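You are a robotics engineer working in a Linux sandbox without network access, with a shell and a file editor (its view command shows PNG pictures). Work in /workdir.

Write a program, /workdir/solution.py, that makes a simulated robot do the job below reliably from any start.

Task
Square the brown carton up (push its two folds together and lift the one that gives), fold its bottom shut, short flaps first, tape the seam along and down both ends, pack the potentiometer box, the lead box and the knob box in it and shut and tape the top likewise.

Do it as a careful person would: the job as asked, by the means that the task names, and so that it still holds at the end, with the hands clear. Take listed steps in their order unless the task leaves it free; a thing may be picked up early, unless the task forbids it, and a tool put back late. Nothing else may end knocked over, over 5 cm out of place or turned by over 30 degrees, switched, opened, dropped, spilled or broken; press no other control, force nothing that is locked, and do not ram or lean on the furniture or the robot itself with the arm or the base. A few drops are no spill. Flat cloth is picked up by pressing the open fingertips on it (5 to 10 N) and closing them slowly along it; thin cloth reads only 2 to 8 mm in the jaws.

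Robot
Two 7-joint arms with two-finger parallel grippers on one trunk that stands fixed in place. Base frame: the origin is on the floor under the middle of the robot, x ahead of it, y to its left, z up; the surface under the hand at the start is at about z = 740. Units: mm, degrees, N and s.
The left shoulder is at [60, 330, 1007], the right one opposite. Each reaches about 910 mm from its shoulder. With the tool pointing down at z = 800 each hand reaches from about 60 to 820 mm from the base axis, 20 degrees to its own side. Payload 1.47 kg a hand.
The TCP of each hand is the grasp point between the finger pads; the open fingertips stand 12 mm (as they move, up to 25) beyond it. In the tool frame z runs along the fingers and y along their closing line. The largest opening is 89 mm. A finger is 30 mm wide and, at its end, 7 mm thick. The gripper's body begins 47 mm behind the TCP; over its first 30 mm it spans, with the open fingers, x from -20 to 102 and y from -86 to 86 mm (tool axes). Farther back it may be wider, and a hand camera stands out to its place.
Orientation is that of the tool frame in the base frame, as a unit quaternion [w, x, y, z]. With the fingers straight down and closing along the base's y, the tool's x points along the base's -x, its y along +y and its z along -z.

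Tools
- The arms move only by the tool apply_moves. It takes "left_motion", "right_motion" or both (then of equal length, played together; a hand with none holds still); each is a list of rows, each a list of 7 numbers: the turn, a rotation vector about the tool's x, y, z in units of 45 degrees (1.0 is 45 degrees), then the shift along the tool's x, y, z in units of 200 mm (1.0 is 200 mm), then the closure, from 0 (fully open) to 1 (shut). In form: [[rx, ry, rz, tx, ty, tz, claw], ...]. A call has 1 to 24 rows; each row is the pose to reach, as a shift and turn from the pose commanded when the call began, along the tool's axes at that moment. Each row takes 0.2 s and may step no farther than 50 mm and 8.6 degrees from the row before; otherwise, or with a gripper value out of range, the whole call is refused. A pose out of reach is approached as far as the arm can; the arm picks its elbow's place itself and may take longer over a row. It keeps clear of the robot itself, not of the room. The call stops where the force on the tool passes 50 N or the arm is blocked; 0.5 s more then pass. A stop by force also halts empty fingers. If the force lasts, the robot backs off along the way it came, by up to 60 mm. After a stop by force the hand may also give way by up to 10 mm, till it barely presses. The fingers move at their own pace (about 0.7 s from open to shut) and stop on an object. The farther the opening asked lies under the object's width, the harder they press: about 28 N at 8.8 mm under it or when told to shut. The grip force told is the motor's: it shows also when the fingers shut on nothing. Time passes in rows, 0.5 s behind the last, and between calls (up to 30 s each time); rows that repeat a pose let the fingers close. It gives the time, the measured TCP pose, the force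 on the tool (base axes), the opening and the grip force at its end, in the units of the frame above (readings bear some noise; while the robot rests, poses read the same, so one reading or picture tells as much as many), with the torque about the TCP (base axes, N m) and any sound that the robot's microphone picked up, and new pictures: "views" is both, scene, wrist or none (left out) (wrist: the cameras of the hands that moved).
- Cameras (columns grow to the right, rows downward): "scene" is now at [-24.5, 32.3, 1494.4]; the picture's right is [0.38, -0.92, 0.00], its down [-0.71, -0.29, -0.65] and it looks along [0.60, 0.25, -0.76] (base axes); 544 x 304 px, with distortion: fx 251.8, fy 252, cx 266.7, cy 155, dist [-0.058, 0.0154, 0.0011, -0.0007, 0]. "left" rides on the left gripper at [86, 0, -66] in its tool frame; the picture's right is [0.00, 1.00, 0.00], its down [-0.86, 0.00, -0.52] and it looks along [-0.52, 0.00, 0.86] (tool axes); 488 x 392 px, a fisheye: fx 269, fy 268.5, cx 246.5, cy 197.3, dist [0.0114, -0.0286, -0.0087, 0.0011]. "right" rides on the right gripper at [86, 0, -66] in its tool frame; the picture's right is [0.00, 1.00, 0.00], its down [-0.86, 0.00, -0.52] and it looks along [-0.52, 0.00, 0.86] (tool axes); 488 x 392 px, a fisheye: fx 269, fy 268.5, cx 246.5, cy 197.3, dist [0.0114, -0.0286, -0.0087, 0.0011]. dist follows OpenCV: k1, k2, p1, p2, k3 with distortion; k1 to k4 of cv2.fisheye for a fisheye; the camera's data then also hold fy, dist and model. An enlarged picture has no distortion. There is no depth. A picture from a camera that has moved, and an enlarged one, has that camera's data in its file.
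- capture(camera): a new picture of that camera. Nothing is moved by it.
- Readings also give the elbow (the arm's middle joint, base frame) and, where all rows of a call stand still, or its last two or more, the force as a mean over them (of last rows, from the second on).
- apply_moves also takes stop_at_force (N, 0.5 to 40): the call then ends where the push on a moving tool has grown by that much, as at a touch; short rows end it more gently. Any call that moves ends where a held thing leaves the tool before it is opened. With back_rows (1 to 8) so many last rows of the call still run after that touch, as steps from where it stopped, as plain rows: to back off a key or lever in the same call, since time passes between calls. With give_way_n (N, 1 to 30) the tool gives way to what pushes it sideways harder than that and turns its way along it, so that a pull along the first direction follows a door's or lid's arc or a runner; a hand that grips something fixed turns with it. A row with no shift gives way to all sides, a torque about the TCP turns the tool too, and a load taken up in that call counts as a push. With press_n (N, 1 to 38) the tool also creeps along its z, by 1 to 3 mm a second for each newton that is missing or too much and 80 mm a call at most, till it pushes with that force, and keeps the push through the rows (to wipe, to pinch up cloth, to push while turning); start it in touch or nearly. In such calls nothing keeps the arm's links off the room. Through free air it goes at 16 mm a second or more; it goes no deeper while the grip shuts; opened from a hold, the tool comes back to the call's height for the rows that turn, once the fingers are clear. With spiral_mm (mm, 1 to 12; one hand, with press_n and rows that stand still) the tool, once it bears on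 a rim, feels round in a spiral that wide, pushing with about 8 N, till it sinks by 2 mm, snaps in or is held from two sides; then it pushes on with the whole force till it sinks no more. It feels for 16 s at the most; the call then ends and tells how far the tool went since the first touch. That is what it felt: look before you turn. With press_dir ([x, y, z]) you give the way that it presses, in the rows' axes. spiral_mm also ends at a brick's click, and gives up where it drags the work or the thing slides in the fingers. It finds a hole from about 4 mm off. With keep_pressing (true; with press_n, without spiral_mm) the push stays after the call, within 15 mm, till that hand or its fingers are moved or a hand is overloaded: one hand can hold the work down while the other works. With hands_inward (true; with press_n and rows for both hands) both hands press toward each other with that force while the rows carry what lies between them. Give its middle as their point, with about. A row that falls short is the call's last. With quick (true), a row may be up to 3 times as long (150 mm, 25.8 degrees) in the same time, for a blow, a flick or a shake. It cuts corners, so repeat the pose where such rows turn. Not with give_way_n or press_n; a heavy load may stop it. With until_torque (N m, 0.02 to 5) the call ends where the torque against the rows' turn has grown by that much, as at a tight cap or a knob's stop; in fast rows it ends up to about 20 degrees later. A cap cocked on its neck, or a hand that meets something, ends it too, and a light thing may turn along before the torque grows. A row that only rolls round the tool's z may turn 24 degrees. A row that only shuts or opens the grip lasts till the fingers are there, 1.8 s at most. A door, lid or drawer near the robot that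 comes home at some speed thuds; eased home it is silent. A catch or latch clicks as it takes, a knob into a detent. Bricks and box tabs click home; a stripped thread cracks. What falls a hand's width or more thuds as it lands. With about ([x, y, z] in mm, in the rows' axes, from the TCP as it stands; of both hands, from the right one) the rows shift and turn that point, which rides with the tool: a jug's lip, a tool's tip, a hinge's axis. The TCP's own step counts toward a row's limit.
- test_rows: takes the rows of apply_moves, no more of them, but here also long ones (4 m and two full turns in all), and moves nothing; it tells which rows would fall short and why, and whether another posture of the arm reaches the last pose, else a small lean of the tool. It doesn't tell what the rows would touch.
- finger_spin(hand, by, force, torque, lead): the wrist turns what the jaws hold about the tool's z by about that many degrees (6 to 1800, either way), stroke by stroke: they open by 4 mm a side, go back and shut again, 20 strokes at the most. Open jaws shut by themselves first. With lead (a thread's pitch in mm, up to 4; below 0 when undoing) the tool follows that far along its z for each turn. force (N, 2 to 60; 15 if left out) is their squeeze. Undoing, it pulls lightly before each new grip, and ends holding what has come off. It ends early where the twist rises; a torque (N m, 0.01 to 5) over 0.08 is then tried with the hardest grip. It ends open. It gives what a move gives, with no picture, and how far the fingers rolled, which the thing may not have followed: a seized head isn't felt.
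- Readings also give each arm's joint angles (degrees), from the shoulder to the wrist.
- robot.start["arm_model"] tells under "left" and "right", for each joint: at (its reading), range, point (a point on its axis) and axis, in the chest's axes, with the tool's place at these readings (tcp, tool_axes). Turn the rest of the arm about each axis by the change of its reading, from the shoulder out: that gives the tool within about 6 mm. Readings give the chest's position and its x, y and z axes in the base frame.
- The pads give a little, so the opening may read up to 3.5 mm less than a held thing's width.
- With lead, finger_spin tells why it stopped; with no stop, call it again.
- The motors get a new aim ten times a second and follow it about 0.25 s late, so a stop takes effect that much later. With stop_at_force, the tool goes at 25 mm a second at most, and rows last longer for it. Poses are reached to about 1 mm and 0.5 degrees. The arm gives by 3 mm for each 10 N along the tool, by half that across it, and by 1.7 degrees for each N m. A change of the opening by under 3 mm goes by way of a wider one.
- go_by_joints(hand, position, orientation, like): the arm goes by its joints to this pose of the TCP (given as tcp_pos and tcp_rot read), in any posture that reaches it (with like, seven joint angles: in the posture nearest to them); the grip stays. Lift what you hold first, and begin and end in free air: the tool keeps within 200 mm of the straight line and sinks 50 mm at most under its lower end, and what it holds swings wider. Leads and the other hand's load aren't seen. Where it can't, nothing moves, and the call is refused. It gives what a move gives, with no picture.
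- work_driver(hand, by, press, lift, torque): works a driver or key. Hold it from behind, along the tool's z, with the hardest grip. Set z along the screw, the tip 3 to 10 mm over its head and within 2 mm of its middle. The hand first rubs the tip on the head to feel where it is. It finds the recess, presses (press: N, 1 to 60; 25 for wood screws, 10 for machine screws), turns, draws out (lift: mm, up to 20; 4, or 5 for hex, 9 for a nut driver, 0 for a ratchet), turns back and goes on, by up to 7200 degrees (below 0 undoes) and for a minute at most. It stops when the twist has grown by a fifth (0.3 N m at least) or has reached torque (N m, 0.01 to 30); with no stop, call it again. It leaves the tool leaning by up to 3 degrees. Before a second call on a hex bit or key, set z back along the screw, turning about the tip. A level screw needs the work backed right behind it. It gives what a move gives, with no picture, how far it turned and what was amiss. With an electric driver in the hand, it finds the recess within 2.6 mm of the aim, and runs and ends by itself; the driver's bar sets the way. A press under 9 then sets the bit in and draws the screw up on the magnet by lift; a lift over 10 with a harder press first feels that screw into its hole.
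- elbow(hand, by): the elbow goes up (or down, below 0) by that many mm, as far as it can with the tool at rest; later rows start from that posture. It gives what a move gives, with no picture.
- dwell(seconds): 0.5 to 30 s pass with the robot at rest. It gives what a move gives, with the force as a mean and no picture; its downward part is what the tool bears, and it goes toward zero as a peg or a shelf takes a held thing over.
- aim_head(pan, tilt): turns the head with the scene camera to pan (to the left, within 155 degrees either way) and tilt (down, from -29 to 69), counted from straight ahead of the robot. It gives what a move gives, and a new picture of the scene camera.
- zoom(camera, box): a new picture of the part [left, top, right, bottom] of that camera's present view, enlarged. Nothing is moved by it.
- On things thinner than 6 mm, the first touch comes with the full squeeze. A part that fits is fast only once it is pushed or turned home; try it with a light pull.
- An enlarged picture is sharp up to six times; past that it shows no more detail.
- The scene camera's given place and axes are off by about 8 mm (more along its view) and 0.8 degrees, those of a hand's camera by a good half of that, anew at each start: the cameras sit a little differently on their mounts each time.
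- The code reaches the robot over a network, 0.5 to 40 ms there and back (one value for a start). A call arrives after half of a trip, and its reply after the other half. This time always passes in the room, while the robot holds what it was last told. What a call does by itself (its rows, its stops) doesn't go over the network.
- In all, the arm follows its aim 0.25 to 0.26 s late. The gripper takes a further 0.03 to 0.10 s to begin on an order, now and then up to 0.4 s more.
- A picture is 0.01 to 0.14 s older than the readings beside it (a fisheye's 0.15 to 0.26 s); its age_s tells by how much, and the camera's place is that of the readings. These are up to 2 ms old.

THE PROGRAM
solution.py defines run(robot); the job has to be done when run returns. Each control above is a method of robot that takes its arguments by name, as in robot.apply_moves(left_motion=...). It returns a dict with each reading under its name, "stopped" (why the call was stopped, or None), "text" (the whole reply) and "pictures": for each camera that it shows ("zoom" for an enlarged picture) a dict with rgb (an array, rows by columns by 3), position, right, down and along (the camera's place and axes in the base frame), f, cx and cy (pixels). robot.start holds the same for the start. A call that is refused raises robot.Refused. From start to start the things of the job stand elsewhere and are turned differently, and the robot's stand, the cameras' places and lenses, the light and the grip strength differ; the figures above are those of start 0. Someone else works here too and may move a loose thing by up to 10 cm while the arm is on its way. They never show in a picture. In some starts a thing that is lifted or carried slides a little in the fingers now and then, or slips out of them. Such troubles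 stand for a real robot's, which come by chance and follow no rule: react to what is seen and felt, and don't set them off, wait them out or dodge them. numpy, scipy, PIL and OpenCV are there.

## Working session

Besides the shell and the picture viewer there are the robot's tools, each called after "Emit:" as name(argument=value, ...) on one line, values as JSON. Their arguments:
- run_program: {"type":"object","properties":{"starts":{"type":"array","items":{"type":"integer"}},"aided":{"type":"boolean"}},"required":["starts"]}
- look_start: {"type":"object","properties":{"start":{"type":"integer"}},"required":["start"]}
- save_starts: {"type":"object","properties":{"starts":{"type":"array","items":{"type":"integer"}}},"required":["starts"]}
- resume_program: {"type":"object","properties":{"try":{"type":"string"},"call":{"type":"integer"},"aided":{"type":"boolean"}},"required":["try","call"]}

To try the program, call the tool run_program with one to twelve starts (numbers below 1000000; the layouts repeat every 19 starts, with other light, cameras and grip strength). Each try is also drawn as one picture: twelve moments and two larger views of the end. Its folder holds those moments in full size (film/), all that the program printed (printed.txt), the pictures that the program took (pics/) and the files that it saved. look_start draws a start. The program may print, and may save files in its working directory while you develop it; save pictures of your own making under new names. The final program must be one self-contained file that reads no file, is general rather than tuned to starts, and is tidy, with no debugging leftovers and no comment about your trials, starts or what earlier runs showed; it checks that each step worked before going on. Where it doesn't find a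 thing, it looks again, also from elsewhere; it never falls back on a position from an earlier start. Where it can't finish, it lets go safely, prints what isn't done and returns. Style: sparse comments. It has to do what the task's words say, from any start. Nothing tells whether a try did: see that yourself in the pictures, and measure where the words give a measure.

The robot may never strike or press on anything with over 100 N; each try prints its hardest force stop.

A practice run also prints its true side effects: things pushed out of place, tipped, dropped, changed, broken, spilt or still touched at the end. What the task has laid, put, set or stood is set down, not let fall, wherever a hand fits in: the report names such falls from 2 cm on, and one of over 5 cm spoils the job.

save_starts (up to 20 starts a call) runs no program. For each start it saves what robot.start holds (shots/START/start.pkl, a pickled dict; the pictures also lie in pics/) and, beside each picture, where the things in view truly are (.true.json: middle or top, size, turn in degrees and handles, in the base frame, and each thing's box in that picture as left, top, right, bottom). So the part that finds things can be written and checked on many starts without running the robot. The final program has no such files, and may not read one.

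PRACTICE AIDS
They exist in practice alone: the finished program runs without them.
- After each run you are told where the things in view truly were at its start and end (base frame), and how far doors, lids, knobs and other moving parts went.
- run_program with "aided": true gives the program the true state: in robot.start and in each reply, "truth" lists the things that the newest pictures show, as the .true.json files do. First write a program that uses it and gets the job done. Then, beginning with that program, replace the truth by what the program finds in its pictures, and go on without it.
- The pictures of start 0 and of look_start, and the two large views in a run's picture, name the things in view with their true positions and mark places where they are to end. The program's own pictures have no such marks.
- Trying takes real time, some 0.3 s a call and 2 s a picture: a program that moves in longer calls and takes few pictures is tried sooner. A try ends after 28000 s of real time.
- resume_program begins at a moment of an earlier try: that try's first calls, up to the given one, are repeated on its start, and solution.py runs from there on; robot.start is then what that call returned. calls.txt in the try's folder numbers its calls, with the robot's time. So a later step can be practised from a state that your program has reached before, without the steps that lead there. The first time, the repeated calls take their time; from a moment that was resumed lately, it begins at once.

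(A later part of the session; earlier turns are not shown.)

```bash
cd /workdir; cat dev/job2.py dev/run.py
```

```text
    def fold_short(self, deepest):
        """Bends the short upper flaps in by deepest; they spring back to little over half of that."""
        A = self.arms
        self.see_standing()

        def at(a, off=0.0, up=0.0):
            lean = np.interp(a, [110, 165], [0.1, 0])
            return {h: on_flap(112 * s * X + (47 + up) * Z, s * X, a, np.interp(a, [0, 90], [64, 53]),
                               tool((0.12 + lean - lean * s) * X - 0.12 * s * Y - Z, s * X), off) for h, s in SIDE.items()}
        clear = {h: moved(w, 60 * SIDE[h] * Y + 20 * Z) for h, w in at(0, 0, 45).items()}
        F = self.approach(both(at(0, 18, 45), at(0, 18, 28), at(90), at(deepest), clear), self.middle)
        A.move(frame=F, **both(at(0, 15), *[at(a) for a in np.arange(0, 111, 10)]), stop_at_force=20)
        self.flaps[:2] = 0.55 * deepest
        A.play(frame=F, **both(*[at(a) for a in np.linspace(112, deepest, 9)]), stop_at_force=10)
        state(self, "short"); snap(self)
        A.call("dwell", seconds=3)
        A.move(frame=F, **both(*[at(a) for a in np.linspace(deepest - 10, 0.5 * deepest, 7)], at(0.5 * deepest, 0, 30), at(0, 0, 45), clear))
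        self.stand_back()
        self.see_standing((12, 12, 5, 5))
        if self.flaps[:2].min() < 40:
            raise Failed("the short flaps aren't folded")

    def fold_long(self):
        """Folds the long flaps, which spring back to about half-way. They jam on the edges of short flaps that
        stand proud, so such flaps are held down, first by a hand and then by the first long flap."""
        A = self.arms
        self.see_standing((1, 1, 15, 15))
        in_turn, self.proud = self.proud, True
        by_hand = in_turn and self.flaps[2:].max() < 25
        start = [long_flap(0, max(-self.flaps[2:].min(), 0), up) for up in (65, 42, 0)]
        arc = both(start[2], *[long_flap(a) for a in np.linspace(0, 98, 14)], long_flap(98))
        paths = both(*start, long_flap(90), long_flap(0, 15, 65))
        hold = [on_tips([0, 36, z], leaning(Y, 6), 89) for z in (190, 140, 85, 43)]
        if by_hand:
            paths["left"] = [*hold, hold[0], *paths["left"]]
        F = self.approach(paths, self.middle)
        if by_hand:
            A.move(frame=F, left=hold[2:], mm=15, stop_at_force=20)
            A.move(frame=F, right=arc["right"], stop_at_force=18)
            state(self, "tucked"); snap(self)
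            A.move(frame=F, left=hold[2::-1] + paths["left"][5:7], mm=30)
            A.move(frame=F, left=arc["left"], stop_at_force=18)
        elif in_turn:
            for h in HANDS[::1 if self.flaps[2] > self.flaps[3] else -1]:
                A.move(frame=F, **{h: arc[h]}, stop_at_force=18)
        else:
            A.move(frame=F, **arc, stop_at_force=16)
        self.flaps[:] = 90, 90, 45, 45
        state(self, "long"); snap(self)
        A.move(frame=F, **both(*[long_flap(a) for a in (80, 70, 60, 50, 40)], long_flap(0, 15, 65)))
        self.stand_back()
        self.see_standing((1, 1, 15, 15))
        if self.flaps[2:].min() < 28:
            raise Failed("the long flaps aren't folded")

    def shut(self, deepest):
        self.attempt(self.fold_short, deepest)
        self.proud = deepest < 150
        self.attempt(self.fold_long, tries=4)

    def hand_for(self, gun):
        """The right hand's pose that puts the held gun at a frame."""
        origin, axes = self.held or GRIP
        R = gun[1] @ axes.T
        return gun[0] - R @ origin, R

    def see_gun(self):
        """The gun's pose, and whether its plate is on top."""
        for camera, (hue, model) in itertools.product(("scene", "right", "left"), (("gun", gun_model), ("upset gun", upset_gun_model))):
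            pose = self.eyes.find(hue, model, self.gun, turns=range(-180, 180, 10), cameras=[camera], known=hue == "gun")
            if pose is not None:
                note(self, "tape gun", pose)
                return pose, model is upset_gun_model
        raise Failed("the tape gun can't be seen")

    def right_gun(self, gun, upset):
        """Hangs a fallen gun from its handle's end, which pivots between the pads, and lays it down in its place."""
        A, F, home = self.arms, frame_at(gun), frame_at(self.gun)
        spin, ways = wrapped(self.gun[2] - gun[2] + 180 * upset), []
        for camera, by in itertools.product((X, -X), (spin, spin - 360 * np.sign(spin))):
            R = tool(-Z, F[1] @ camera)
            up = [(hanging(F, 17 if upset else -17, a) + (1 - a / 90) * 25 * Z, R) for a in range(90, -1, -10)]
            over = [(up[-1][0] * (1 - t) + (hanging(home, -17, 0) + 25 * Z) * t, turn(Z, by * t) @ R) for t in np.linspace(0, 1, 9)]
            leans = [turn(home[1][:, 1], -lean) @ over[-1][1] for lean in np.linspace(32, 0, 10)]
            way = [moved(up[0], 190 * Z), *up, *over, *[(hanging(home, -17, 10 * k), Q) for k, Q in enumerate(leans)]]
            ways.append((A.plan("right", from_above(way))[0], way, up, over, leans))
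        _, way, up, over, leans = min(ways, key=lambda option: option[0])
        A.prepare("right", from_above(way))
        A.hover(right=[(*way[0], closure(55)), moved(up[0], 50 * Z)])
        A.move(right=up[:1], mm=5, stop_at_force=10)
        A.move(right=[(*up[0], 1.0)] * 2)
        state(self, "pinched")
        try:
            if A.width("right") > 18.5:
                A.move(right=up + over + [(over[-1][0], leans[0])] * 3, mm=16, deg=6, holding=True)
                state(self, "hanging"); peep(self, "scene")
                A.play(right=[(over[-1][0] - 55 * Z,)], mm=3, stop_at_force=3, holding=True)
                length = np.clip(A.pos("right")[2] - TABLE + 2, 255, 300)
                state(self, "touched %.0f" % length); peep(self, "scene")
                down = [(hanging(home, -17, 10 * k, length), Q) for k, Q in enumerate(leans)]
                A.move(right=down[:-1], mm=12, holding=True)
                A.play(right=down[-1:], mm=4, stop_at_force=5, holding=True)
                state(self, "laid"); peep(self, "scene")
        except Slipped:
            print("The tape gun slipped.")
        self.release_gun()

    def grip_gun(self):
        A = self.arms
        for _ in range(6):
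            self.stand_back()
            gun, upset = self.see_gun()
            if upset or self.astray and abs(gun[2] - self.gun[2]) > 45:
                self.right_gun(gun, upset)
                continue
            p, R = self.hand_for(frame_at(gun))
            A.prepare("right", [(p + 120 * Z, R), (p, R), (p + 70 * Z, R), *GUN_WAY, self.hand_for(ON_SHOW)], wrist=-50)
            A.hover(right=[(p + 45 * Z, R, closure(60))])
            if self.unmoved("gun", gun_model, gun, ("right", "scene")):
                A.move(right=[(p, R)], mm=5, stop_at_force=10)
                A.move(right=[(p, R, 1.0)] * 2)
                state(self, "gripped")
                if abs(A.width("right") - 22) < 4:
                    self.held = GRIP
                    if not self.astray and not alike(gun, self.gun, 25):
                        self.gun = gun
                    return
                A.move(right=[(p, R, closure(60))] * 2)
            A.move(right=[(p + 130 * Z,)])
        raise Failed("the tape gun can't be gripped")

    def pick_gun(self):
        A = self.arms
        self.grip_gun()
        self.astray = True
        p = A.cmd["right"][0]
        A.move(right=[(p + 30 * Z,)], mm=10, holding=True)
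        A.move(right=[(p + 70 * Z,), *GUN_WAY], mm=30, deg=6, holding=True)
        A.hover(right=[self.hand_for(ON_SHOW)] * 3, mm=30, deg=6, holding=True)
        A.forget("right")
        self.shown = A.joints("right")
        self.check_grip()

    def check_grip(self):
        """Measures how the gun has slid and turned between the pads."""
        A, E = self.arms, self.eyes

        def held(v):
            return turn(Y, v[2]) @ GRIP[0] + GRIP[1] @ [v[0], 0, v[1]], turn(Y, v[2]) @ GRIP[1]

        def solids(v):
            origin, axes = framed(A.pose("right"), held(v))[:2]
            return [s @ axes.T + origin for s in gun_model()]
        pic = E.close_up(solids([0, 0, 0]), 40)
        values, share = fit([colour(pic, "gun")], lambda v: [[project(pic, s) for s in solids(v)]], np.zeros(3), [10, 3, 4], REACHES)
        note_grip(self, pic, solids(values), values, share, held(values))
        if share > 0.15:
            # the plate hides the root of the handle, which draws the fit towards the nose
            self.held = held(values - [3.4, 0, 0])

    def put_gun(self):
        A = self.arms
        p, R = self.hand_for(frame_at(self.gun))
        if self.shown is not None:
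            A.move(right=[self.hand_for(ON_SHOW)], mm=30, deg=6, holding=True)
            A.jump("right", *self.hand_for(ON_SHOW), self.shown)
            A.move(right=GUN_WAY[::-1], mm=30, deg=6, holding=True)
        A.hover(right=[(p + 70 * Z, R), (p + 25 * Z,)], mm=30, deg=6, holding=True)
        A.play(right=[(p - 10 * Z, R)], mm=3, stop_at_force=4, holding=True)
        state(self, "gun down %.1f" % (A.pos("right") - p)[2])
        self.release_gun()

    def release_gun(self):
        A = self.arms
        self.held = self.shown = None
        A.sync("right")
        p, R = A.cmd["right"]
        A.move(right=[(p, R, closure(60))] * 3 + [(p + 40 * Z,), (p + np.clip(HIGH - p[2], 40, 150) * Z, R, 0.0)], mm=20)
        A.jump_upright("right", READY["right"], OUTWARD["right"], 15)

    def return_gun(self):
        """Sees to it that the gun lies where it was taken from."""
        for _ in range(3):
            if self.held is not None:
                self.put_gun()
            gun, upset = self.see_gun()
            if alike(gun, self.gun, 20) and not upset:
                self.astray = False
                return
            self.grip_gun()
            self.arms.shift(30 * Z, "right", mm=10, holding=True)
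        raise Failed("the tape gun isn't back in its place")

    def lay_tape(self):
        """Rolls the tape up the far wall, along the seam and down the near wall."""
        A = self.arms
        self.straighten(18)
        self.pick_gun()
        lean, upright, rest = leaning(X, -35), tool(-Z, X), self.flaps[2:].min()

        def hold(a, press=0.0):
            return on_tips([-60, 0, 53 + 54 * math.cos(math.radians(a)) - press], lean, min(154 - 108 * math.sin(math.radians(a)), 89))

        def back(x, y, z):
            return np.array([x + 15, y, z + tip(89)]), upright, 0.0
        aside = [moved(hold(90), [-15, 0, 40]), moved(hold(90), [-15, 150, 90])]
        behind = [back(60, 170, 150), back(122, 120, 110), back(122, 0, 90), back(122, 0, 10)]
        F = self.approach({"left": [moved(hold(rest), 90 * Z), moved(hold(rest), 30 * Z), hold(90), *aside]}, self.middle)
        A.move(frame=F, left=[moved(hold(rest), 10 * Z), *[hold(a) for a in np.linspace(rest, 90, 6)], hold(90, 5)], mm=8, stop_at_force=25)
        state(self, "held"); snap(self)
        run = TapeRun(self, F)
        try:
            run.come_in()
            run.roll((113.7, TAIL, 0, 3, 88))
            for z in (TAIL, 24, 42):
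                run.roll((113.7, z, 0, 5, 88))
            run.roll((113.7, 48.8, 0, 5, 88), (113.7, 48.8, 30, 5, 87), (110, 52.8, 60, 5, 86), (110, 52.8, 90, 6, 85), (105, 52.8, 90, 6, 84))
            for x in (85, 60, 35):
                run.roll((x, 52.8, 90, 7, 82))
            if "rip" not in A.heard:
                raise Failed("no tape comes off the roll")
            self.flaps[:] = 90
            A.move(frame=F, left=aside)
            self.stand_back("left")
            for x, phi in ((10, 74), (-15, 64), (-40, 54), (-65, 46), (-85, 42)):
                run.roll((x, 52.8, 90, 6, phi))
            A.prepare("left", from_above([framed(F, w) for w in behind]))
            A.hover(frame=F, left=behind[:3])
            begun = self.shows_tape(self.eyes.look("left"), F, [114, 0, 16], [114, 0, 40])
            A.move(frame=F, left=[behind[3], back(114, 0, 10)], mm=10)
            state(self, "backed"); snap(self)
            run.offset[0] += 3
            run.roll((-100, 52.8, 90, 4.5, 42))
            run.roll((-110, 52.8, 90, 4, 42), (-110, 52.8, 120, 4, 42))
            run.roll((-113.7, 48.8, 150, 4, 42))
            run.roll((-113.7, 48.8, 180, 4, 42), (-113.7, 44, 180, 4, 42))
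            for z in (36, 26, 16):
                run.roll((-113.7, z, 180, 4.5, 42))
            self.laid = begun or True
            run.finish()
        finally:
            run.leave()
        A.back_out("left")
        self.stand_back("left")
        self.put_gun()

    def tape(self):
        if not self.laid:
            self.lay_tape()
        begun, self.laid = self.laid, False
        self.see_standing((1, 1, 10, 10))
        if self.flaps[2:].min() < 80:
            raise Failed("the tape doesn't hold the flaps down")
        pic, F = self.eyes.close_up(placed(lambda: self.shape, self.carton), 10), frame_at(self.carton, self.middle)
        if not (begun and self.shows_tape(pic, F, [-102, 0, 53], [102, 0, 53]) and self.shows_tape(pic, F, [-114, 0, 16], [-114, 0, 40])):
            raise Failed("the tape can't be seen all along the seam and down both ends")

    def shows_tape(self, pic, frame, start, end):
        """Whether a line on the carton is of a deeper brown than the card on both sides of it."""
        line = np.linspace(start, end, 25)
        tints = [sample(pic["tint"], project(pic, (line + y * Y) @ frame[1].T + frame[0])[None])[0, :, :2].sum(1) for y in (-42, -8, 8, 42)]
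        contrast = np.minimum(tints[1] - tints[0], tints[2] - tints[3])
        note_tape(self, pic, frame, line, contrast)
        return np.mean(contrast > 0.15) > 0.85

    def seal(self):
        try:
            self.attempt(self.tape, tries=6)
        finally:
            self.attempt(self.return_gun)


class TapeRun:
    """Guides the held gun's roller over the carton by feel. A station is x, z, the face's normal, the push and the handle's angle."""

    def __init__(self, job, frame):
        self.job, self.arms, self.frame = job, job.arms, frame
        self.offset, self.free, self.at = np.zeros(3), np.zeros(3), None

    def pose(self, x, z, facing, push, phi):
        n = turn(Y, -facing) @ X
        return self.job.hand_for(rolling_at([x, 0, z] + 12 * n - push * give(phi) @ n + self.offset, phi))

    def come_in(self):
        A, F, show = self.arms, self.frame, self.job.hand_for(ON_SHOW)
        way = [moved(self.pose(90, 90, 0, 0, 72), -120 * Y), self.pose(126, 75, 0, 0, 76), self.pose(126, 35, 0, 0, 86), self.pose(126, TAIL, 0, 0, 88)]
        ahead = [self.pose(*s) for s in ((110, 53, 90, 6, 85), (-85, 53, 90, 6, 42), (-114, 45, 180, 4, 42), (-114, TAIL, 180, 4, 42),
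                                         (-125, TAIL, 180, 0, 60), (-135, 100, 180, 0, 60))]
        A.prepare("right", [show, *[framed(F, w) for w in way + ahead], show])
        A.hover(frame=F, right=way[:2], mm=30, deg=6, holding=True)
        self.at = 126, 35, 0, 0, 86
        A.hover(frame=F, right=way[2:], mm=15, deg=4, holding=True)
        A.call("dwell", seconds=1)
        self.free, A.heard = A.force("right"), ""

    def roll(self, *stations):
        A = self.arms
        x, z, facing, push, phi = self.at = stations[-1]
        n = turn(Y, -facing) @ X
        for _ in range(7):
            A.move(frame=self.frame, right=[self.pose(*s) for s in (*stations, self.at)], mm=5, deg=3, holding=True, stop_at_force=20)
            felt, stations = (A.force("right") - self.free) @ self.frame[1] @ n, [self.at]
            self.offset += np.clip(0.8 * (felt - push) * (n @ give(phi) @ n), -4, 4) * n
            note_roll(self.job, x, z, facing, felt, self.offset, self.free)
            if push - 1.7 < felt < push + 3:
                return
        raise Failed("the roller doesn't meet the carton")

    def finish(self):
        """Rolls on as far as the arm has room by its shoulder, then tilts the blade into the tape."""
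        A, end = self.arms, TAIL
        try:
            self.roll((-113.7, end, 180, 4.5, 42))
        except Slipped:
            raise
        except Failed:
            end += 10
        A.heard = ""
        for phi in range(46, 67, 4):
            blade = (rolling_at(np.zeros(3), phi)[1] @ (BLADE - ROLLER))[0]
            self.at = -113.7 - max(blade - 12, 0), end, 180, 4, phi
            A.move(frame=self.frame, right=[self.pose(*self.at)] * 2, mm=4, deg=3, holding=True, stop_at_force=10)
            state(self.job, "tilt %d %s" % (phi, A.heard))
            if "snap" in A.heard:
                return

    def leave(self):
        """Lifts the gun off and over the carton, which also tears an uncut tape on the blade."""
        if self.at is not None:
            x, z, facing, _, phi = self.at
            x, phi = x + 16 * math.cos(math.radians(facing)), np.clip(phi, 58, 76)
            self.arms.move(frame=self.frame, right=[self.pose(x, z + 16 * (facing == 90), facing, 0, phi), self.pose(x, 100, facing, 0, phi)], mm=10, holding=True)
            self.arms.forget("right")


def run(robot):
    job = Job(robot)
    steps = [("finding the things", job.attempt, job.survey),
             ("squaring the carton up", job.attempt, job.square),
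             ("standing it on end", job.stand_up),
             ("folding the bottom shut", job.shut, 168),
             ("taping the bottom", job.seal),
             ("turning the carton over", job.turn_over),
             ("packing the three boxes", job.fill),
             ("folding the top shut", job.shut, 112),
             ("taping the top", job.seal)]
    for done, (_, step, *args) in enumerate(steps):
        try:
            step(*args)
        except Failed as trouble:
            print(f"Stopped, since {trouble}. Not done: {', '.join(name for name, *_ in steps[done:])}.")
            return
    print("The carton is packed and taped.")
```

```bash
cd /workdir; cat dev/see.py dev/eyes.py
```

```text
def project(pic, points):
    c = (np.atleast_2d(points) - pic["position"]) @ np.array([pic["right"], pic["down"], pic["along"]]).T
    if pic.get("model") == "fisheye":
        r = np.hypot(c[:, 0], c[:, 1]) + 1e-9
        t = np.minimum(np.arctan2(r, c[:, 2]), 1.3)
        xy = c[:, :2] * (t * np.polyval([*pic["dist"][::-1], 1], t * t) / r)[:, None]
    else:
        xy = c[:, :2] / np.maximum(c[:, 2:], 1)
        if "dist" in pic:
            r2 = np.minimum((xy * xy).sum(1), 3)
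            xy = xy * np.polyval([pic["dist"][1], pic["dist"][0], 1], r2)[:, None]
    return xy * [pic["f"], pic.get("fy", pic["f"])] + [pic["cx"], pic["cy"]]


def remount(pic, error):
    """The picture's camera, turned (degrees) and shifted (mm) in its own axes."""
    axes = np.array([pic["right"], pic["down"], pic["along"]]).T
    right, down, along = (axes @ Rot.from_rotvec(error[:3], degrees=True).as_matrix()).T
    return {**pic, "position": pic["position"] + axes @ error[3:], "right": right, "down": down, "along": along}


def sample(image, uv):
    uv = uv.astype(np.float32)
    return cv2.remap(image, uv[..., 0], uv[..., 1], cv2.INTER_LINEAR)


def inside(pic, uv, margin=1):
    return ((uv > margin) & (uv < np.array(pic["rgb"].shape[1::-1]) - 1 - margin)).all(-1)


def lattice(xs, ys, z):
    return np.stack(np.meshgrid(xs, ys, [z], indexing="ij"), -1)[:, :, 0].astype(float)


def plan_view(pic, image, grid):
    return sample(image, project(pic, grid.reshape(-1, 3)).reshape(*grid.shape[:2], 2))


def chroma(rgb):
    r, g, b = np.moveaxis(np.log(cv2.GaussianBlur(rgb.astype(np.float32), (0, 0), 0.7) + 4), 2, 0)
    return np.dstack([r - g, g - b, np.maximum(np.maximum(r, g), b)])


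def colour(pic, name):
    """How much each pixel is of that colour, judged against the table's."""
    a, b, light = np.moveaxis(pic["tint"], 2, 0)
    lit = ramp(light, -2.1, -1.6)
    if name == "dark":
        return ramp(light, -0.35, -1.15) * ramp(np.maximum(abs(a + 0.07), abs(b + 0.17)), 0.5, 0.3)
    if name == "blue":
        return ramp(a + b, -0.7, -1.0) * lit
    if name == "yellow":
        return ramp(b - 2 * a, 0.2, 0.5) * ramp(b, 0.3, 0.5) * lit
    if name == "red":
        return ramp(a - b, 0.25, 0.6) * lit
    if name == "orange":
        return ramp(a, 0.14, 0.24) * ramp(b, 0.2, 0.36) * ramp(b - 2 * a, 0.45, 0.25) * ramp(a - b, 0.4, 0.2) * lit
    if "gun" in name:
        return np.maximum(colour(pic, "red"), colour(pic, "orange"))
    return ramp(a, 0.025, 0.1) * ramp(a - b, 0.45, 0.25) * ramp(b - 2 * a, 0.35, 0.15) * lit * (1 - colour(pic, "orange"))


def outline(shapes):
    """Points round a union of convex shapes: their two corners, the share between these, the normal."""
    corners, first = np.vstack(shapes), np.cumsum([0] + [len(s) for s in shapes])
    rings = [k + cv2.convexHull(s.astype(np.float32), returnPoints=False)[:, 0] for k, s in zip(first, shapes)]
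    i, j = np.concatenate(rings), np.concatenate([np.roll(r, -1) for r in rings])
    d = corners[j] - corners[i]
    length = np.linalg.norm(d, axis=1) + 1e-9
    normal = d[:, ::-1] * [1, -1] / length[:, None]
    count = np.clip(length / 4, 1, 150).astype(int)
    e = np.repeat(np.arange(len(i)), count)
    t = np.concatenate([(np.arange(n) + 0.5) / n for n in count])[:, None]
    beyond = (corners[i[e]] + t * d[e] + normal[e]) @ normal.T > (corners[i] * normal).sum(1)
    ends = np.cumsum([0] + [len(r) for r in rings])
    free = np.all([beyond[:, a:b].any(1) for a, b in zip(ends, ends[1:])], 0)
    return i[e][free], j[e][free], t[free], normal[e][free]


def fit(masks, draw, expected, spread, reaches, start=None):
    """The values at which the shapes that draw gives for each mask lie on its edges, and the least share that does in any direction."""
    expected, spread = np.array(expected, float), np.array(spread, float)
    x = np.array(expected if start is None else start, float)
    for reach in reaches:
        drawn = [draw(x + d) for d in np.vstack([0 * spread, np.diag(spread) / 100])]
        half = max(4, int(reach * 0.6))
        s = np.arange(-2 * reach - half, 2 * reach + half + 1) / 2
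        slopes, misses, steps, normals = [], [], [], []
        for k, mask in enumerate(masks):
            i, j, t, n = outline(drawn[0][k])
            points = [(1 - t) * c[i] + t * c[j] for c in (np.vstack(d[k]) for d in drawn)]
            seen = inside({"rgb": mask}, points[0], 4)
            if not seen.any():
                continue
            profile = sample(mask, np.clip(points[0][:, None] + n[:, None] * s[:, None], 0, np.array(mask.shape[::-1]) - 1))
            kernel = np.r_[np.ones(half), 0, -np.ones(half)] / half
            step = np.lib.stride_tricks.sliding_window_view(profile, len(kernel), 1) @ kernel
            best = (step * (1 - 0.3 * (s[half:-half] / reach) ** 2)).argmax(1)
            slopes.append(np.stack([((p - points[0]) * n).sum(1) * 100 for p in points[1:]], 1)[seen])
            normals.append(n[seen])
            misses.append(s[half:-half][best][seen])
            steps.append(step[np.arange(len(best)), best][seen])
        if not slopes:
            return x, 0.0
        J, miss, strength = np.vstack(slopes), np.concatenate(misses), ramp(np.concatenate(steps), 0.2, 0.6)
        change = np.zeros(len(x))
        for _ in range(5):
            w = 0.2 * strength / (1 + ((miss - J @ change) / (0.25 * reach)) ** 2) ** 2
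            change = np.linalg.solve(J.T * w @ J + np.eye(len(x)), J.T * w @ miss - (x - expected) / spread)
        x += change * spread
    held = strength * (abs(miss - J @ change) < 2.5)
    facing = (np.vstack(normals) @ drum(0, 0, 1, (0,))[:15, :2].T) ** 4
    return x, float((held @ facing / (facing.sum(0) + 3)).min())


def block(x, y, z):
    return np.array([[a, b, c] for a in x for b in y for c in z], float)


def drum(x, y, radius, z):
    t = np.radians(np.arange(0, 360, 12))
    return np.array([[x + radius * math.cos(a), y + radius * math.sin(a), c] for a in t for c in z])


def finger_tips(p, R, width):
    return [block((-15, 15), (s * width / 2, s * (width / 2 + 7)), (tip(width) - 24, tip(width))) @ R.T + p for s in (1, -1)]


def placed(model, values, scale=1.0):
    return [scale * s @ turn(Z, values[2]).T + [values[0], values[1], TABLE] for s in model(*values[3:])]


def box_model(height):
    """A box that lies flat (40 high) or on its narrow side (52)."""
    return [block((-57, 57), (height / 2 - 45.5, 45.5 - height / 2), (0, height - 0.5))]


def gun_model():
    return [drum(35.5, 9, 53, (5, 54)), block((-152, -26), (-28, -6), (16, 42))]


def upset_gun_model():
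    """The gun with its plate on top, which hides half of the roll."""
    roll = drum(35.5, -9, 53, (5, 54))
    return [roll[roll[:, 1] < -14], block((-152, -38), (6, 28), (16, 42))]


def rise(angle):
    """Direction of a short wall of the lying carton, which rises from flat by angle."""
    return math.sin(math.radians(angle)) * Z - math.cos(math.radians(angle)) * Y


def flat_model():
    return [block((-49, 49), (-185, 185), (0, 10)), block((-125, 125), (-180, 180), (0, 10))]


def carton_plates(skew, upper=(0, 0, 0, 0), lower=(0, 0, 0, 0)):
    """The carton about its middle, its seam along x; the near, far, left and right flaps are folded in by these angles."""
    across, plates = turn(Z, skew) @ Y, []
    walls = (-110 * X, across, 75, 47), (110 * X, -across, 75, 47), (75 * across, X, 110, 51), (-75 * across, -X, 110, 51)
    for (middle, along, half, hinge), *angles in zip(walls, upper, lower):
        out = np.cross(Z, along)
        plates.append(block((-half - 1, half + 1), (0, 3.5), (-hinge, hinge)) @ [along, out, Z] + middle)
        for s, a in zip((1, -1), np.radians(angles)):
            up = s * math.cos(a) * Z - math.sin(a) * out
            flap = block((3 - half, half - 3), (-1.75, 1.75), (0, 75.5)) @ [along, np.cross(up, along), up]
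            plates.append(flap + middle + 1.75 * out + s * hinge * Z)
    return plates


def tube_model(angle):
    """The opened carton about the long wall that it lies on; angle is that of its short walls."""
    return [p @ [Y, Z, X] + 75 * rise(angle) + 3.5 * Z for p in carton_plates(90 - angle)]


def standing_model(middle):
    """The carton with its walls' middle at that height, by its skew and its upper flaps' angles."""
    lower = [0 if middle > 100 else 90] * 4
    return lambda skew, *upper: [p + middle * Z for p in carton_plates(skew, upper, lower)]


def lying_model():
    """The carton on a short wall, its open end towards the robot."""
    return [p @ [Z, Y, -X] + 113.5 * Z for p in carton_plates(0, lower=[90] * 4)]


REACHES = (24, 16, 10, 6, 4, 3, 3)
SURE = {"brown": 0.45, "gun": 0.45, "upset gun": 0.3, "red": 0.6, "blue": 0.55, "yellow": 0.55}
BOXES = {"potentiometer box": "blue", "lead box": "red", "knob box": "yellow"}


class Eyes:
    def __init__(self, arms):
        self.arms = arms
        self.error = {camera: np.zeros(6) for camera in ("scene", *HANDS)}
        self.table, self.whole = {}, {}

    def prepare(self, camera, pic):
        tint = chroma(pic["rgb"])
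        if camera not in self.table:
            ys = {"scene": np.r_[-480:-240:10, 240:480:10], "left": np.r_[230:520:10], "right": np.r_[-480:-230:10]}
            patch = plan_view(pic, tint, lattice(np.r_[420:690:10], ys[camera], TABLE))
            self.table[camera] = np.median(patch.reshape(-1, 3), 0)
        return {**remount(pic, self.error[camera]), "tint": tint - self.table[camera]}

    def look(self, camera="scene"):
        self.whole[camera] = self.prepare(camera, self.arms.call("capture", camera=camera)["pictures"][camera])
        return self.whole[camera]

    def close_up(self, solids, margin, camera="scene"):
        """An enlarged picture that holds the solids, with about margin (mm) round them."""
        whole = self.whole[camera] if camera == "scene" else self.look(camera)
        points = np.vstack(solids)
        uv = project(whole, np.vstack([points + margin * d for d in (X, Y, -X, -Y)]))
        size = np.array(whole["rgb"].shape[1::-1])
        half = size * np.clip((np.ptp(uv, axis=0) / size).max(), 0.17, 0.98) / 2
        middle = np.clip((uv.min(0) + uv.max(0)) / 2, half, size - half)
        box = [int(v) for v in np.r_[middle - half, middle + half]]
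        return self.prepare(camera, self.arms.call("zoom", camera=camera, box=box)["pictures"]["zoom"])

    def tips(self, h):
        return finger_tips(*self.arms.pose(h), self.arms.width(h))

    def calibrate(self, camera, views):
        """Finds how the camera sits on its mount from (picture, fingertips) pairs."""
        masks = [colour(pic, "dark") for pic, _ in views]
        start, spread = np.zeros(6), np.array([0.8, 0.8, 0.8, 8, 8, 12]) * (1 if camera == "scene" else 0.55)
        if camera == "scene":
            shift = np.median([best_shift(mask, [project(pic, s) for s in tips], 70) / pic["f"]
                               for mask, (pic, tips) in zip(masks, views)], 0)
            start[:2] = np.degrees([shift[1], -shift[0]])
        error, share = fit(masks, lambda e: [[project(remount(pic, e), s) for s in tips] for pic, tips in views],
                           np.zeros(6), spread, (20, 14, 10, 6, 4, 3, 3), start)
        if share > 0.35:
            self.error[camera] = self.error[camera] + error
        return share > 0.35

    def match(self, pic, hue, model, guess, spread):
        """The fitted values and their share of edges; things may look a little larger or smaller than they are."""
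        values, share = fit([colour(pic, hue)], lambda v: [[project(pic, s) for s in placed(model, v[:-1], v[-1])]],
                            np.r_[guess, 1], np.r_[spread, 0.01], REACHES)
        return values[:-1], share

    def measure(self, hue, model, guess, spread=(), camera="scene"):
        pic = self.close_up(placed(model, guess), 30, camera)
        return self.match(pic, hue, model, guess, np.r_[60, 60, 30, spread])

    def find(self, hue, model, guess, spread=(), turns=range(-40, 41, 10), known=True, cameras=("scene", *HANDS)):
        """The values (x, y, yaw and the model's own) of a thing on the table, or None."""
        guess = np.array(guess, float)
        for camera in cameras:
            if known and camera == cameras[0]:
                values, share = self.measure(hue, model, guess, spread, camera)
                if share > SURE[hue] + 0.1:
                    return values
            for values in likely_places(self.look(camera), hue, model, guess, turns):
                start = values
                values, share = self.measure(hue, model, start, spread, camera)
                if share > 0.15 and np.abs(values - start)[:2].max() > 12:
                    values, share = self.measure(hue, model, values, spread, camera)
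                if share > SURE[hue]:
                    return values
        return None


def likely_places(pic, hue, model, guess, turns):
    """The three places on the table where the colour fills the model's outline best."""
    eye, level = pic["position"], TABLE + np.mean([s[:, 2].mean() for s in model(*guess[3:])])
    grid = lattice(np.r_[150:960:5], np.r_[-650:700:5], level)
    plan = plan_view(pic, colour(pic, hue), grid)
    scores = []
    for t in turns:
        inner = np.zeros((121, 121), np.uint8)
        for s in placed(model, np.r_[guess[:2], guess[2] + t, guess[3:]]):
            shadow = (eye + (s - eye) * (level - eye[2]) / np.minimum(s[:, 2:] - eye[2], -1))[:, :2] - guess[:2]
            cv2.fillConvexPoly(inner, cv2.convexHull(np.round(shadow[:, ::-1] / 5 + 60).astype(np.int32)), 1)
        band = cv2.dilate(inner, np.ones((7, 7))) - inner
        scores.append(cv2.filter2D(plan, -1, inner / max(inner.sum(), 1) - band / max(band.sum(), 1), borderType=cv2.BORDER_CONSTANT))
    scores = np.array(scores)
    for _ in range(3):
        k, i, j = np.unravel_index(scores.argmax(), scores.shape)
        if scores[k, i, j] < 0.2:
            return
        yield np.r_[grid[i, j, :2], guess[2] + turns[k], guess[3:]]
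        scores[:, max(i - 10, 0):i + 11, max(j - 10, 0):j + 11] = 0


def best_shift(mask, shapes, reach):
    """The shift in pixels that lays the shapes' outline best on the mask's edge."""
    i, j, t, n = outline(shapes)
    corners = np.vstack(shapes)
    points = ((1 - t) * corners[i] + t * corners[j])[::2]
    shifts = lattice(np.r_[-reach:reach:3], np.r_[-reach:reach:3], 0)[..., :2].reshape(-1, 1, 2)
    score = sum(side * sample(mask, points - 4 * side * n[::2] + shifts).mean(1) for side in (1, -1))
    return shifts[score.argmax(), 0]


class Room:
    """How far each place on the table is from anything but the carton."""

    def __init__(self, pic):
        self.grid = lattice(np.r_[100:1000:4], np.r_[-640:640:4], TABLE)
        a, b, light = np.moveaxis(plan_view(pic, pic["tint"], self.grid), 2, 0)
        free = ((a > -0.06) & (a < 0.22) & (b > -0.085) & (b < 0.26) & (light > -1.3)).astype(np.uint8)
        free = cv2.morphologyEx(free, cv2.MORPH_CLOSE, np.ones((3, 3)))
        self.gap = 4 * (cv2.distanceTransform(free, cv2.DIST_L2, 5) - cv2.distanceTransform(1 - free, cv2.DIST_L2, 5))

    def crowding(self, points, poses, margin):
        """For each pose (x, y, yaw), how deep the points come within margin of other things."""
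        c, s = np.cos(np.radians(poses[:, 2:])), np.sin(np.radians(poses[:, 2:]))
        x = poses[:, :1] + c * points[:, 0] - s * points[:, 1] - self.grid[0, 0, 0]
        y = poses[:, 1:2] + s * points[:, 0] + c * points[:, 1] - self.grid[0, 0, 1]
        return np.maximum(margin - sample(self.gap, np.dstack([y, x]) / 4).min(1), 0)

    def work_place(self):
        needs = np.vstack([patch(-135, 135, -140, 140), patch(135, 180, -40, 40)])
        poses = lattice(np.r_[490:526:5], np.r_[25:46:5], 0).reshape(-1, 3)
        cost = self.crowding(needs, poses, 5) * 4 + self.crowding(patch(-60, 60, -140, 140), poses, 55) * 0.7
        return poses[(cost + np.hypot(poses[:, 0] - 515, poses[:, 1] - 35)).argmin(), :2]

    def squaring_pose(self, now, place):
        """Where to slide the flat carton so that the fingers fit in beside both of its folds."""
        card = patch(-127, 127, -183, 183)
        fingers = np.vstack([patch(-42, 42, 190, 226), patch(-42, 42, -226, -190)])
        slides = lattice(np.r_[-120:121:10], np.r_[-80:81:8], 0).reshape(-1, 3)
        poses = np.vstack([now + slides - [0, 0, now[2] * share] for share in (0, 0.25, 0.5, 0.75, 1)] + [now])
        swept = np.max([self.crowding(card, now + (poses - now) * t, 0) for t in (0.25, 0.5, 0.75)], 0)
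        cost = (6 * self.crowding(fingers, poses, 8) + 2 * self.crowding(card, poses, 6) + 3 * swept
                + 0.3 * self.crowding(fingers, poses, 35) + np.maximum(abs(poses[:, 2]) - 10, 0) * 2
                + np.maximum(abs(poses[:, 0] - place[0] + 25) - 55, 0) + np.linalg.norm(poses - now, axis=1) * 0.08)
        return poses[cost.argmin()] if cost.min() < cost[-1] - 12 else now


def patch(x0, x1, y0, y1):
    return lattice(np.linspace(x0, x1, 2 + int(x1 - x0) // 16), np.linspace(y0, y1, 2 + int(y1 - y0) // 16), 0).reshape(-1, 3)
```

```bash
cd /workdir; cat dev/job3.py dev/dev.py dev/x.py
```

```text
    def splay(self):
        """Bends the long top flaps outward, so that the hand fits in."""
        A = self.arms
        self.see_standing((5, 5, 15, 15))

        def spread(a, off=0.0, up=0.0):
            return {h: on_flap(77 * s * Y + (51 + up) * Z, -s * Y, a, np.interp(a, [0, 70], [62, 52]), leaning(s * Y, 27), off)
                    for h, s in SIDE.items()}
        F = self.approach(both(spread(0, -50, 110), spread(0, 14, 50), spread(75), spread(35, 0, 90)), ON_BOTTOM)
        A.move(frame=F, **both(spread(0, 14), *[spread(a) for a in np.linspace(0, 75, 11)]), stop_at_force=20)
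        state(self, "splayed"); snap(self)
        self.flaps[2:] = -40
        A.call("dwell", seconds=12)
        A.move(frame=F, **both(*[spread(a) for a in (65, 55, 45, 35)], spread(35, 0, 90)))
        self.stand_back()
        self.see_standing((5, 5, 15, 15))
        if self.flaps[2:].max() > -30:
            raise Failed("the top flaps don't stay open")

    def box_way(self, box, height):
        """The best of the grips on a box, and the way round that it goes into the carton."""
        A, options = self.arms, []
        inward = unit(np.r_[A.chain["left"].point[0][:2] - box[:2], 0])
        for flip in (0, 180):
            B = frame_at(box + [0, 0, flip])
            for lean in (0, 5, 10, 15):
                tilt = turn(B[1][:, 0], -lean * np.sign(inward @ B[1][:, 1]))
                p, R, _ = framed((B[0] + 25 * Z, tilt @ B[1]), moved(box_grip(height), -25 * Z))
                hand = HAND @ R.T + p
                near = np.abs((hand - frame_at(self.carton)[0]) @ frame_at(self.carton)[1])[:, :2] - [115, 140]
                crowding = max(hand[:, 1].max() - max(WALL, box[1] + 70), 0) + max(15 - near.max(1).min(), 0)
                for yaw in (90, -90):
                    inside = framed(frame_at(self.carton + [0, 0, yaw]), box_grip(height))
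                    way = [(p + 190 * Z, R), (p, R), (p + 210 * Z, R), moved(inside, 215 * Z), inside]
                    options.append((A.plan("left", from_above(way))[0] + 2 * crowding + 4 * lean, way, yaw))
                if min(option[0] for option in options[-2:]) < 40 + 2 * crowding:
                    break
        return min(options, key=lambda option: option[0])[1:]

    def shows_inside(self, hue):
        rim = lattice(np.r_[-105:106:3], np.r_[-70:71:3], 100) @ frame_at(self.carton)[1].T + frame_at(self.carton)[0]
        pic = self.eyes.close_up([rim.reshape(-1, 3)], 10, "left")
        note(self, "inside " + hue, [100.0 * float(plan_view(pic, colour(pic, hue), rim).mean())])
        return plan_view(pic, colour(pic, hue), rim).mean() > 0.02

    def grip_box(self, name):
        """Grips a box, and gives its height and the way round that it goes into the carton."""
        A, hue = self.arms, BOXES[name]
        for _ in range(4):
            *box, height = self.see(name, hue, box_model, (500, 300, 0, 46), [5], turns=range(-90, 90, 10), known=False)
            height = 40 if height < 46 else 52
            box = self.see(name, hue, lambda: box_model(height), box)
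            way, yaw = self.box_way(box, height)
            above, grip = way[:2]
            A.prepare("left", from_above(way))
            A.hover(left=[(*above, closure(80)), moved(grip, 60 * Z)])
            A.move(left=[moved(grip, 36 * Z)], mm=12)
            if self.unmoved(hue, lambda: box_model(height), box, ("left", "scene")):
                A.move(left=[grip], mm=5, stop_at_force=8)
                A.move(left=[(*grip, 1.0)] * 2)
                state(self, "gripped")
                if abs(A.width("left") + height - 91) < 4:
                    self.box = grip
                    return height, yaw
                A.move(left=[(*grip, closure(80))] * 2)
            A.move(left=[above])
            self.stand_back()
        raise Failed(f"the {name} can't be gripped")

    def put_box(self):
        """Sets the held box back where it was taken from."""
        A = self.arms
        A.move(left=[moved(self.box, (max(A.pos("left")[2] - self.box[0][2], 30)) * Z), moved(self.box, 30 * Z)], mm=30, holding=True)
        A.play(left=[moved(self.box, -8 * Z)], mm=3, stop_at_force=3, holding=True)
        A.move(left=[(None, None, closure(80))] * 3 + [moved(self.box, 150 * Z)], mm=20)

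    def pack(self, name, x, floor):
        """Lays a box across the carton, x from its middle and with its underside floor over the table."""
        A = self.arms
        self.see_standing()
        if self.shows_inside(BOXES[name]):
            return
        height, yaw = self.grip_box(name)

        def inside(share, up):
            return framed(frame_at(self.carton), framed(([share * x, 0, floor + up], turn(Z, yaw)), box_grip(height)))
        try:
            A.move(left=[moved(self.box, 30 * Z)], mm=10, holding=True)
            A.hover(left=[moved(self.box, 210 * Z), inside(0.8, 215 - floor)], mm=30, holding=True)
            if not self.unmoved("brown", lambda: self.shape, self.carton, ("scene", "left")):
                A.move(left=[(READY["left"] - 100 * Z,)], mm=30, holding=True)
                self.see_standing()
                A.hover(left=[inside(0.8, 215 - floor)], mm=30, holding=True)
        finally:
            A.forget("left")
        A.move(left=[inside(0.8, 65), inside(1, 50), inside(1, 28)], mm=8, stop_at_force=10, holding=True)
        state(self, "in"); peep(self, "left")
        A.play(left=[inside(1, -10)], mm=3, stop_at_force=4, holding=True)
        state(self, "down %.1f" % (A.pos("left") - inside(1, 0)[0])[2])
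        A.move(left=[(None, None, closure(99 - height))] * 3 + [inside(1, 35), inside(0.8, 55), inside(0.8, 190 - floor)], mm=15)
        self.box = None
        self.stand_back()
        self.see_standing()
        if not self.shows_inside(BOXES[name]):
            raise Failed(f"the {name} can't be seen in the carton")

    def fill(self):
        self.attempt(self.splay)
        for name, x, floor in zip(BOXES, (36, -38, 0), (7, 7, 47)):
            self.attempt(self.pack, name, x, floor, tries=5)


import builtins
LOG = open("log.txt", "w", buffering=1)


def print(*a):
    builtins.print(*a, file=LOG)
    if str(a[0]).startswith(("Trouble", "FAILED", "== end", "The ")):
        builtins.print(" ".join(map(str, a))[:150])


def note_tape(job, pic, frame, line, contrast):
    print("tape at", line[0], "min %.2f med %.2f share %.2f" % (contrast.min(), np.median(contrast), np.mean(contrast > 0.15)))
    im = pic["rgb"].copy()
    for y in (-42, -8, 8, 42):
        for u, v in project(pic, (line[::4] + y * Y) @ frame[1].T + frame[0]):
            cv2.circle(im, (int(u), int(v)), 0, (0, 255, 0))
    cv2.imwrite("tape_%03d_%d.png" % (job.count[0], line[0][0]), im[..., ::-1])


def note(job, tag, values):
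    T = truth(job.arms) if job.arms.now.get("truth") else {}
    s = ""
    if "carton" in tag and "brown carton" in T and "brown carton back wall" in T:
        a, b = (np.array(T[n]["centre"]) for n in ("brown carton", "brown carton back wall"))
        s = " true %s front %s yaw %s" % ((a + b) / 2, a[:2], T["brown carton"]["yaw"])
    if "carton" in tag:
        s += "".join(" %s=%.0f" % ("".join(w[0] for w in n.split()[2:]), t["now"]) for n, t in sorted(T.items()) if "now" in t and (t["now"] or "wall" in n))
    for n in T:
        if "carton" not in tag and tag in n:
            s = " true %s %s" % (T[n]["centre"], T[n].get("yaw"))
    print("%s %s%s [%.2f]" % (tag, np.round(values, 1).tolist(), s, getattr(job.eyes, "share", 0)))


def state(job, tag):
    A = job.arms
    print("  %s t=%.0f" % (tag, A.now["clock"]), *["%s e%s F%s w%.0f" % (h[0], np.round(A.pos(h) - A.cmd[h][0]).astype(int).tolist(), A.force(h).tolist(), A.width(h)) for h in HANDS])


def where(job):
    import traceback
    print("    at", " ".join("%s:%d" % (f.name, f.lineno) for f in traceback.extract_tb(__import__("sys").exc_info()[2])[1:]), "call", job.count[0]); state(job, "trouble")
    if job.carton is not None:
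        F = frame_at(job.carton)
        print("    hands in carton's frame", *[np.round(F[1].T @ (job.arms.pos(h) - F[0])) for h in HANDS])
    for c in ("scene", *HANDS):
        cv2.imwrite("trouble_%03d_%s.png" % (job.count[0], c), job.arms.call("capture", camera=c)["pictures"][c]["rgb"][..., ::-1])


def peep(job, c):
    cv2.imwrite("peep_%03d_%s.png" % (job.count[0], c), job.arms.call("capture", camera=c)["pictures"][c]["rgb"][..., ::-1])


def dev_run(robot, stages, saved=None):
    import pickle, base64, zlib, traceback
    job = Job(robot)
    job.count = count = [0]
    call = job.arms.call
    def counted(name, **kw):
        count[0] += 1
        return call(name, **kw)
    job.arms.call = counted
    match = job.eyes.match
    def matched(pic, hue, model, *a, **kw):
        v, share = match(pic, hue, model, *a, **kw)
        job.eyes.share = share
        cv2.imwrite("fit_%03d.png" % count[0], overlay(pic, placed(model, v))[..., ::-1])
        return v, share
    job.eyes.match = matched
    if saved:
        d = pickle.loads(zlib.decompress(base64.b64decode(saved)))
        count[0] = d["count"]
        job.__dict__.update(d["job"]); job.eyes.__dict__.update(d["eyes"]); job.arms.__dict__.update(d["arms"])
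    def save(name):
        whole = {"scene": {**{k: v for k, v in job.eyes.whole["scene"].items() if k != "tint"}, "rgb": np.zeros_like(job.eyes.whole["scene"]["rgb"])}} if job.eyes.whole else {}
        d = dict(count=count[0], job={k: v for k, v in job.__dict__.items() if k not in ("arms", "eyes", "save", "count")},
                 eyes=dict(error=job.eyes.error, table=job.eyes.table, whole=whole), arms=dict(cmd=job.arms.cmd, claw=job.arms.claw))
        open("state_%s.txt" % name, "w").write(base64.b64encode(zlib.compress(pickle.dumps(d))).decode())
        print("== %s: call %d t=%.0f" % (name, count[0], job.arms.now["clock"]))
    job.save = save
    try:
        for stage in stages:
            save("%d_%s" % (stages.index(stage) + 4 * (stage == "seal()" and job.middle < 100), re.sub(r"\W+|attempt|job", "", stage)))
            eval(stage if "(job)" in stage else "job." + stage, globals(), dict(job=job))
        save("end")
    except Exception:
        print('FAILED', [l.strip() for l in traceback.format_exc().split('\n') if ', in ' in l][-4:], traceback.format_exc().strip().split('\n')[-1][:300])
        state(job, "failed"); print(job.arms.joints("left"), job.arms.joints("right"))
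        job.arms.call("capture", camera="scene")


def overlay(pic, solids, im=None, col=(0, 255, 0)):
    im = (pic['rgb'] if im is None else im).copy()
    sh = [project(pic, s) for s in solids]; i, j, t, n = outline(sh); c = np.vstack(sh)
    for p in (1 - t) * c[i] + t * c[j]:
        if inside(pic, p, 2): im[int(round(p[1])), int(round(p[0]))] = col
    return im


def truth(A):
    t = A.now.get("truth")
    if isinstance(t, dict):
        t = t.get("things", t)
    return {x["name"]: x for x in t}


def snap(job):
    if job.arms.now.get("truth") is not None:
        job.arms.call("capture", camera="scene")
        note(job, "    carton", [])


def note_grip(job, pic, solids, values, share, held):
    cv2.imwrite("grip_%04d.png" % job.arms.now["clock"], overlay(pic, solids)[..., ::-1])
    s = ""
    g = truth(job.arms).get("red tape gun") if job.arms.now.get("truth") else None
    if g:
        o, G = framed(job.arms.pose("right"), held)[:2]
        s = "centre err %s handle %s" % (np.round(G.T @ (np.array(g["centre"]) - o) - [0, 0, 29], 1), np.round(G.T @ (np.array(g["handles"][0]) - o), 1))
    print("in hand", np.round(values, 1), "%.2f" % share, s)


def note_roll(job, x, z, facing, felt, offset, free):
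    A = job.arms
    print("    roll %.0f %.0f felt %.1f off %s F %s L %s %s" % (x, z, felt, np.round(offset[::2], 1), np.round(A.force("right") - free).astype(int), np.round(A.force("left")).astype(int), " ".join(re.findall(r"heard: (.*)", A.now["text"]))[:30]))


def setm(job):
    job.eyes.look(); job.middle, job.flaps = ON_BOTTOM, np.array([0, 0, -41., -39]); job.see_standing()


def packs(job):
    for name, x, floor in zip(BOXES, (36, -38, 0), (7, 7, 47)):
        job.attempt(job.pack, name, x, floor, tries=5)


def fliptest(job):
    job.right_gun(beside(job.gun, -34), True)
    job.astray = True
    job.attempt(job.return_gun)
```

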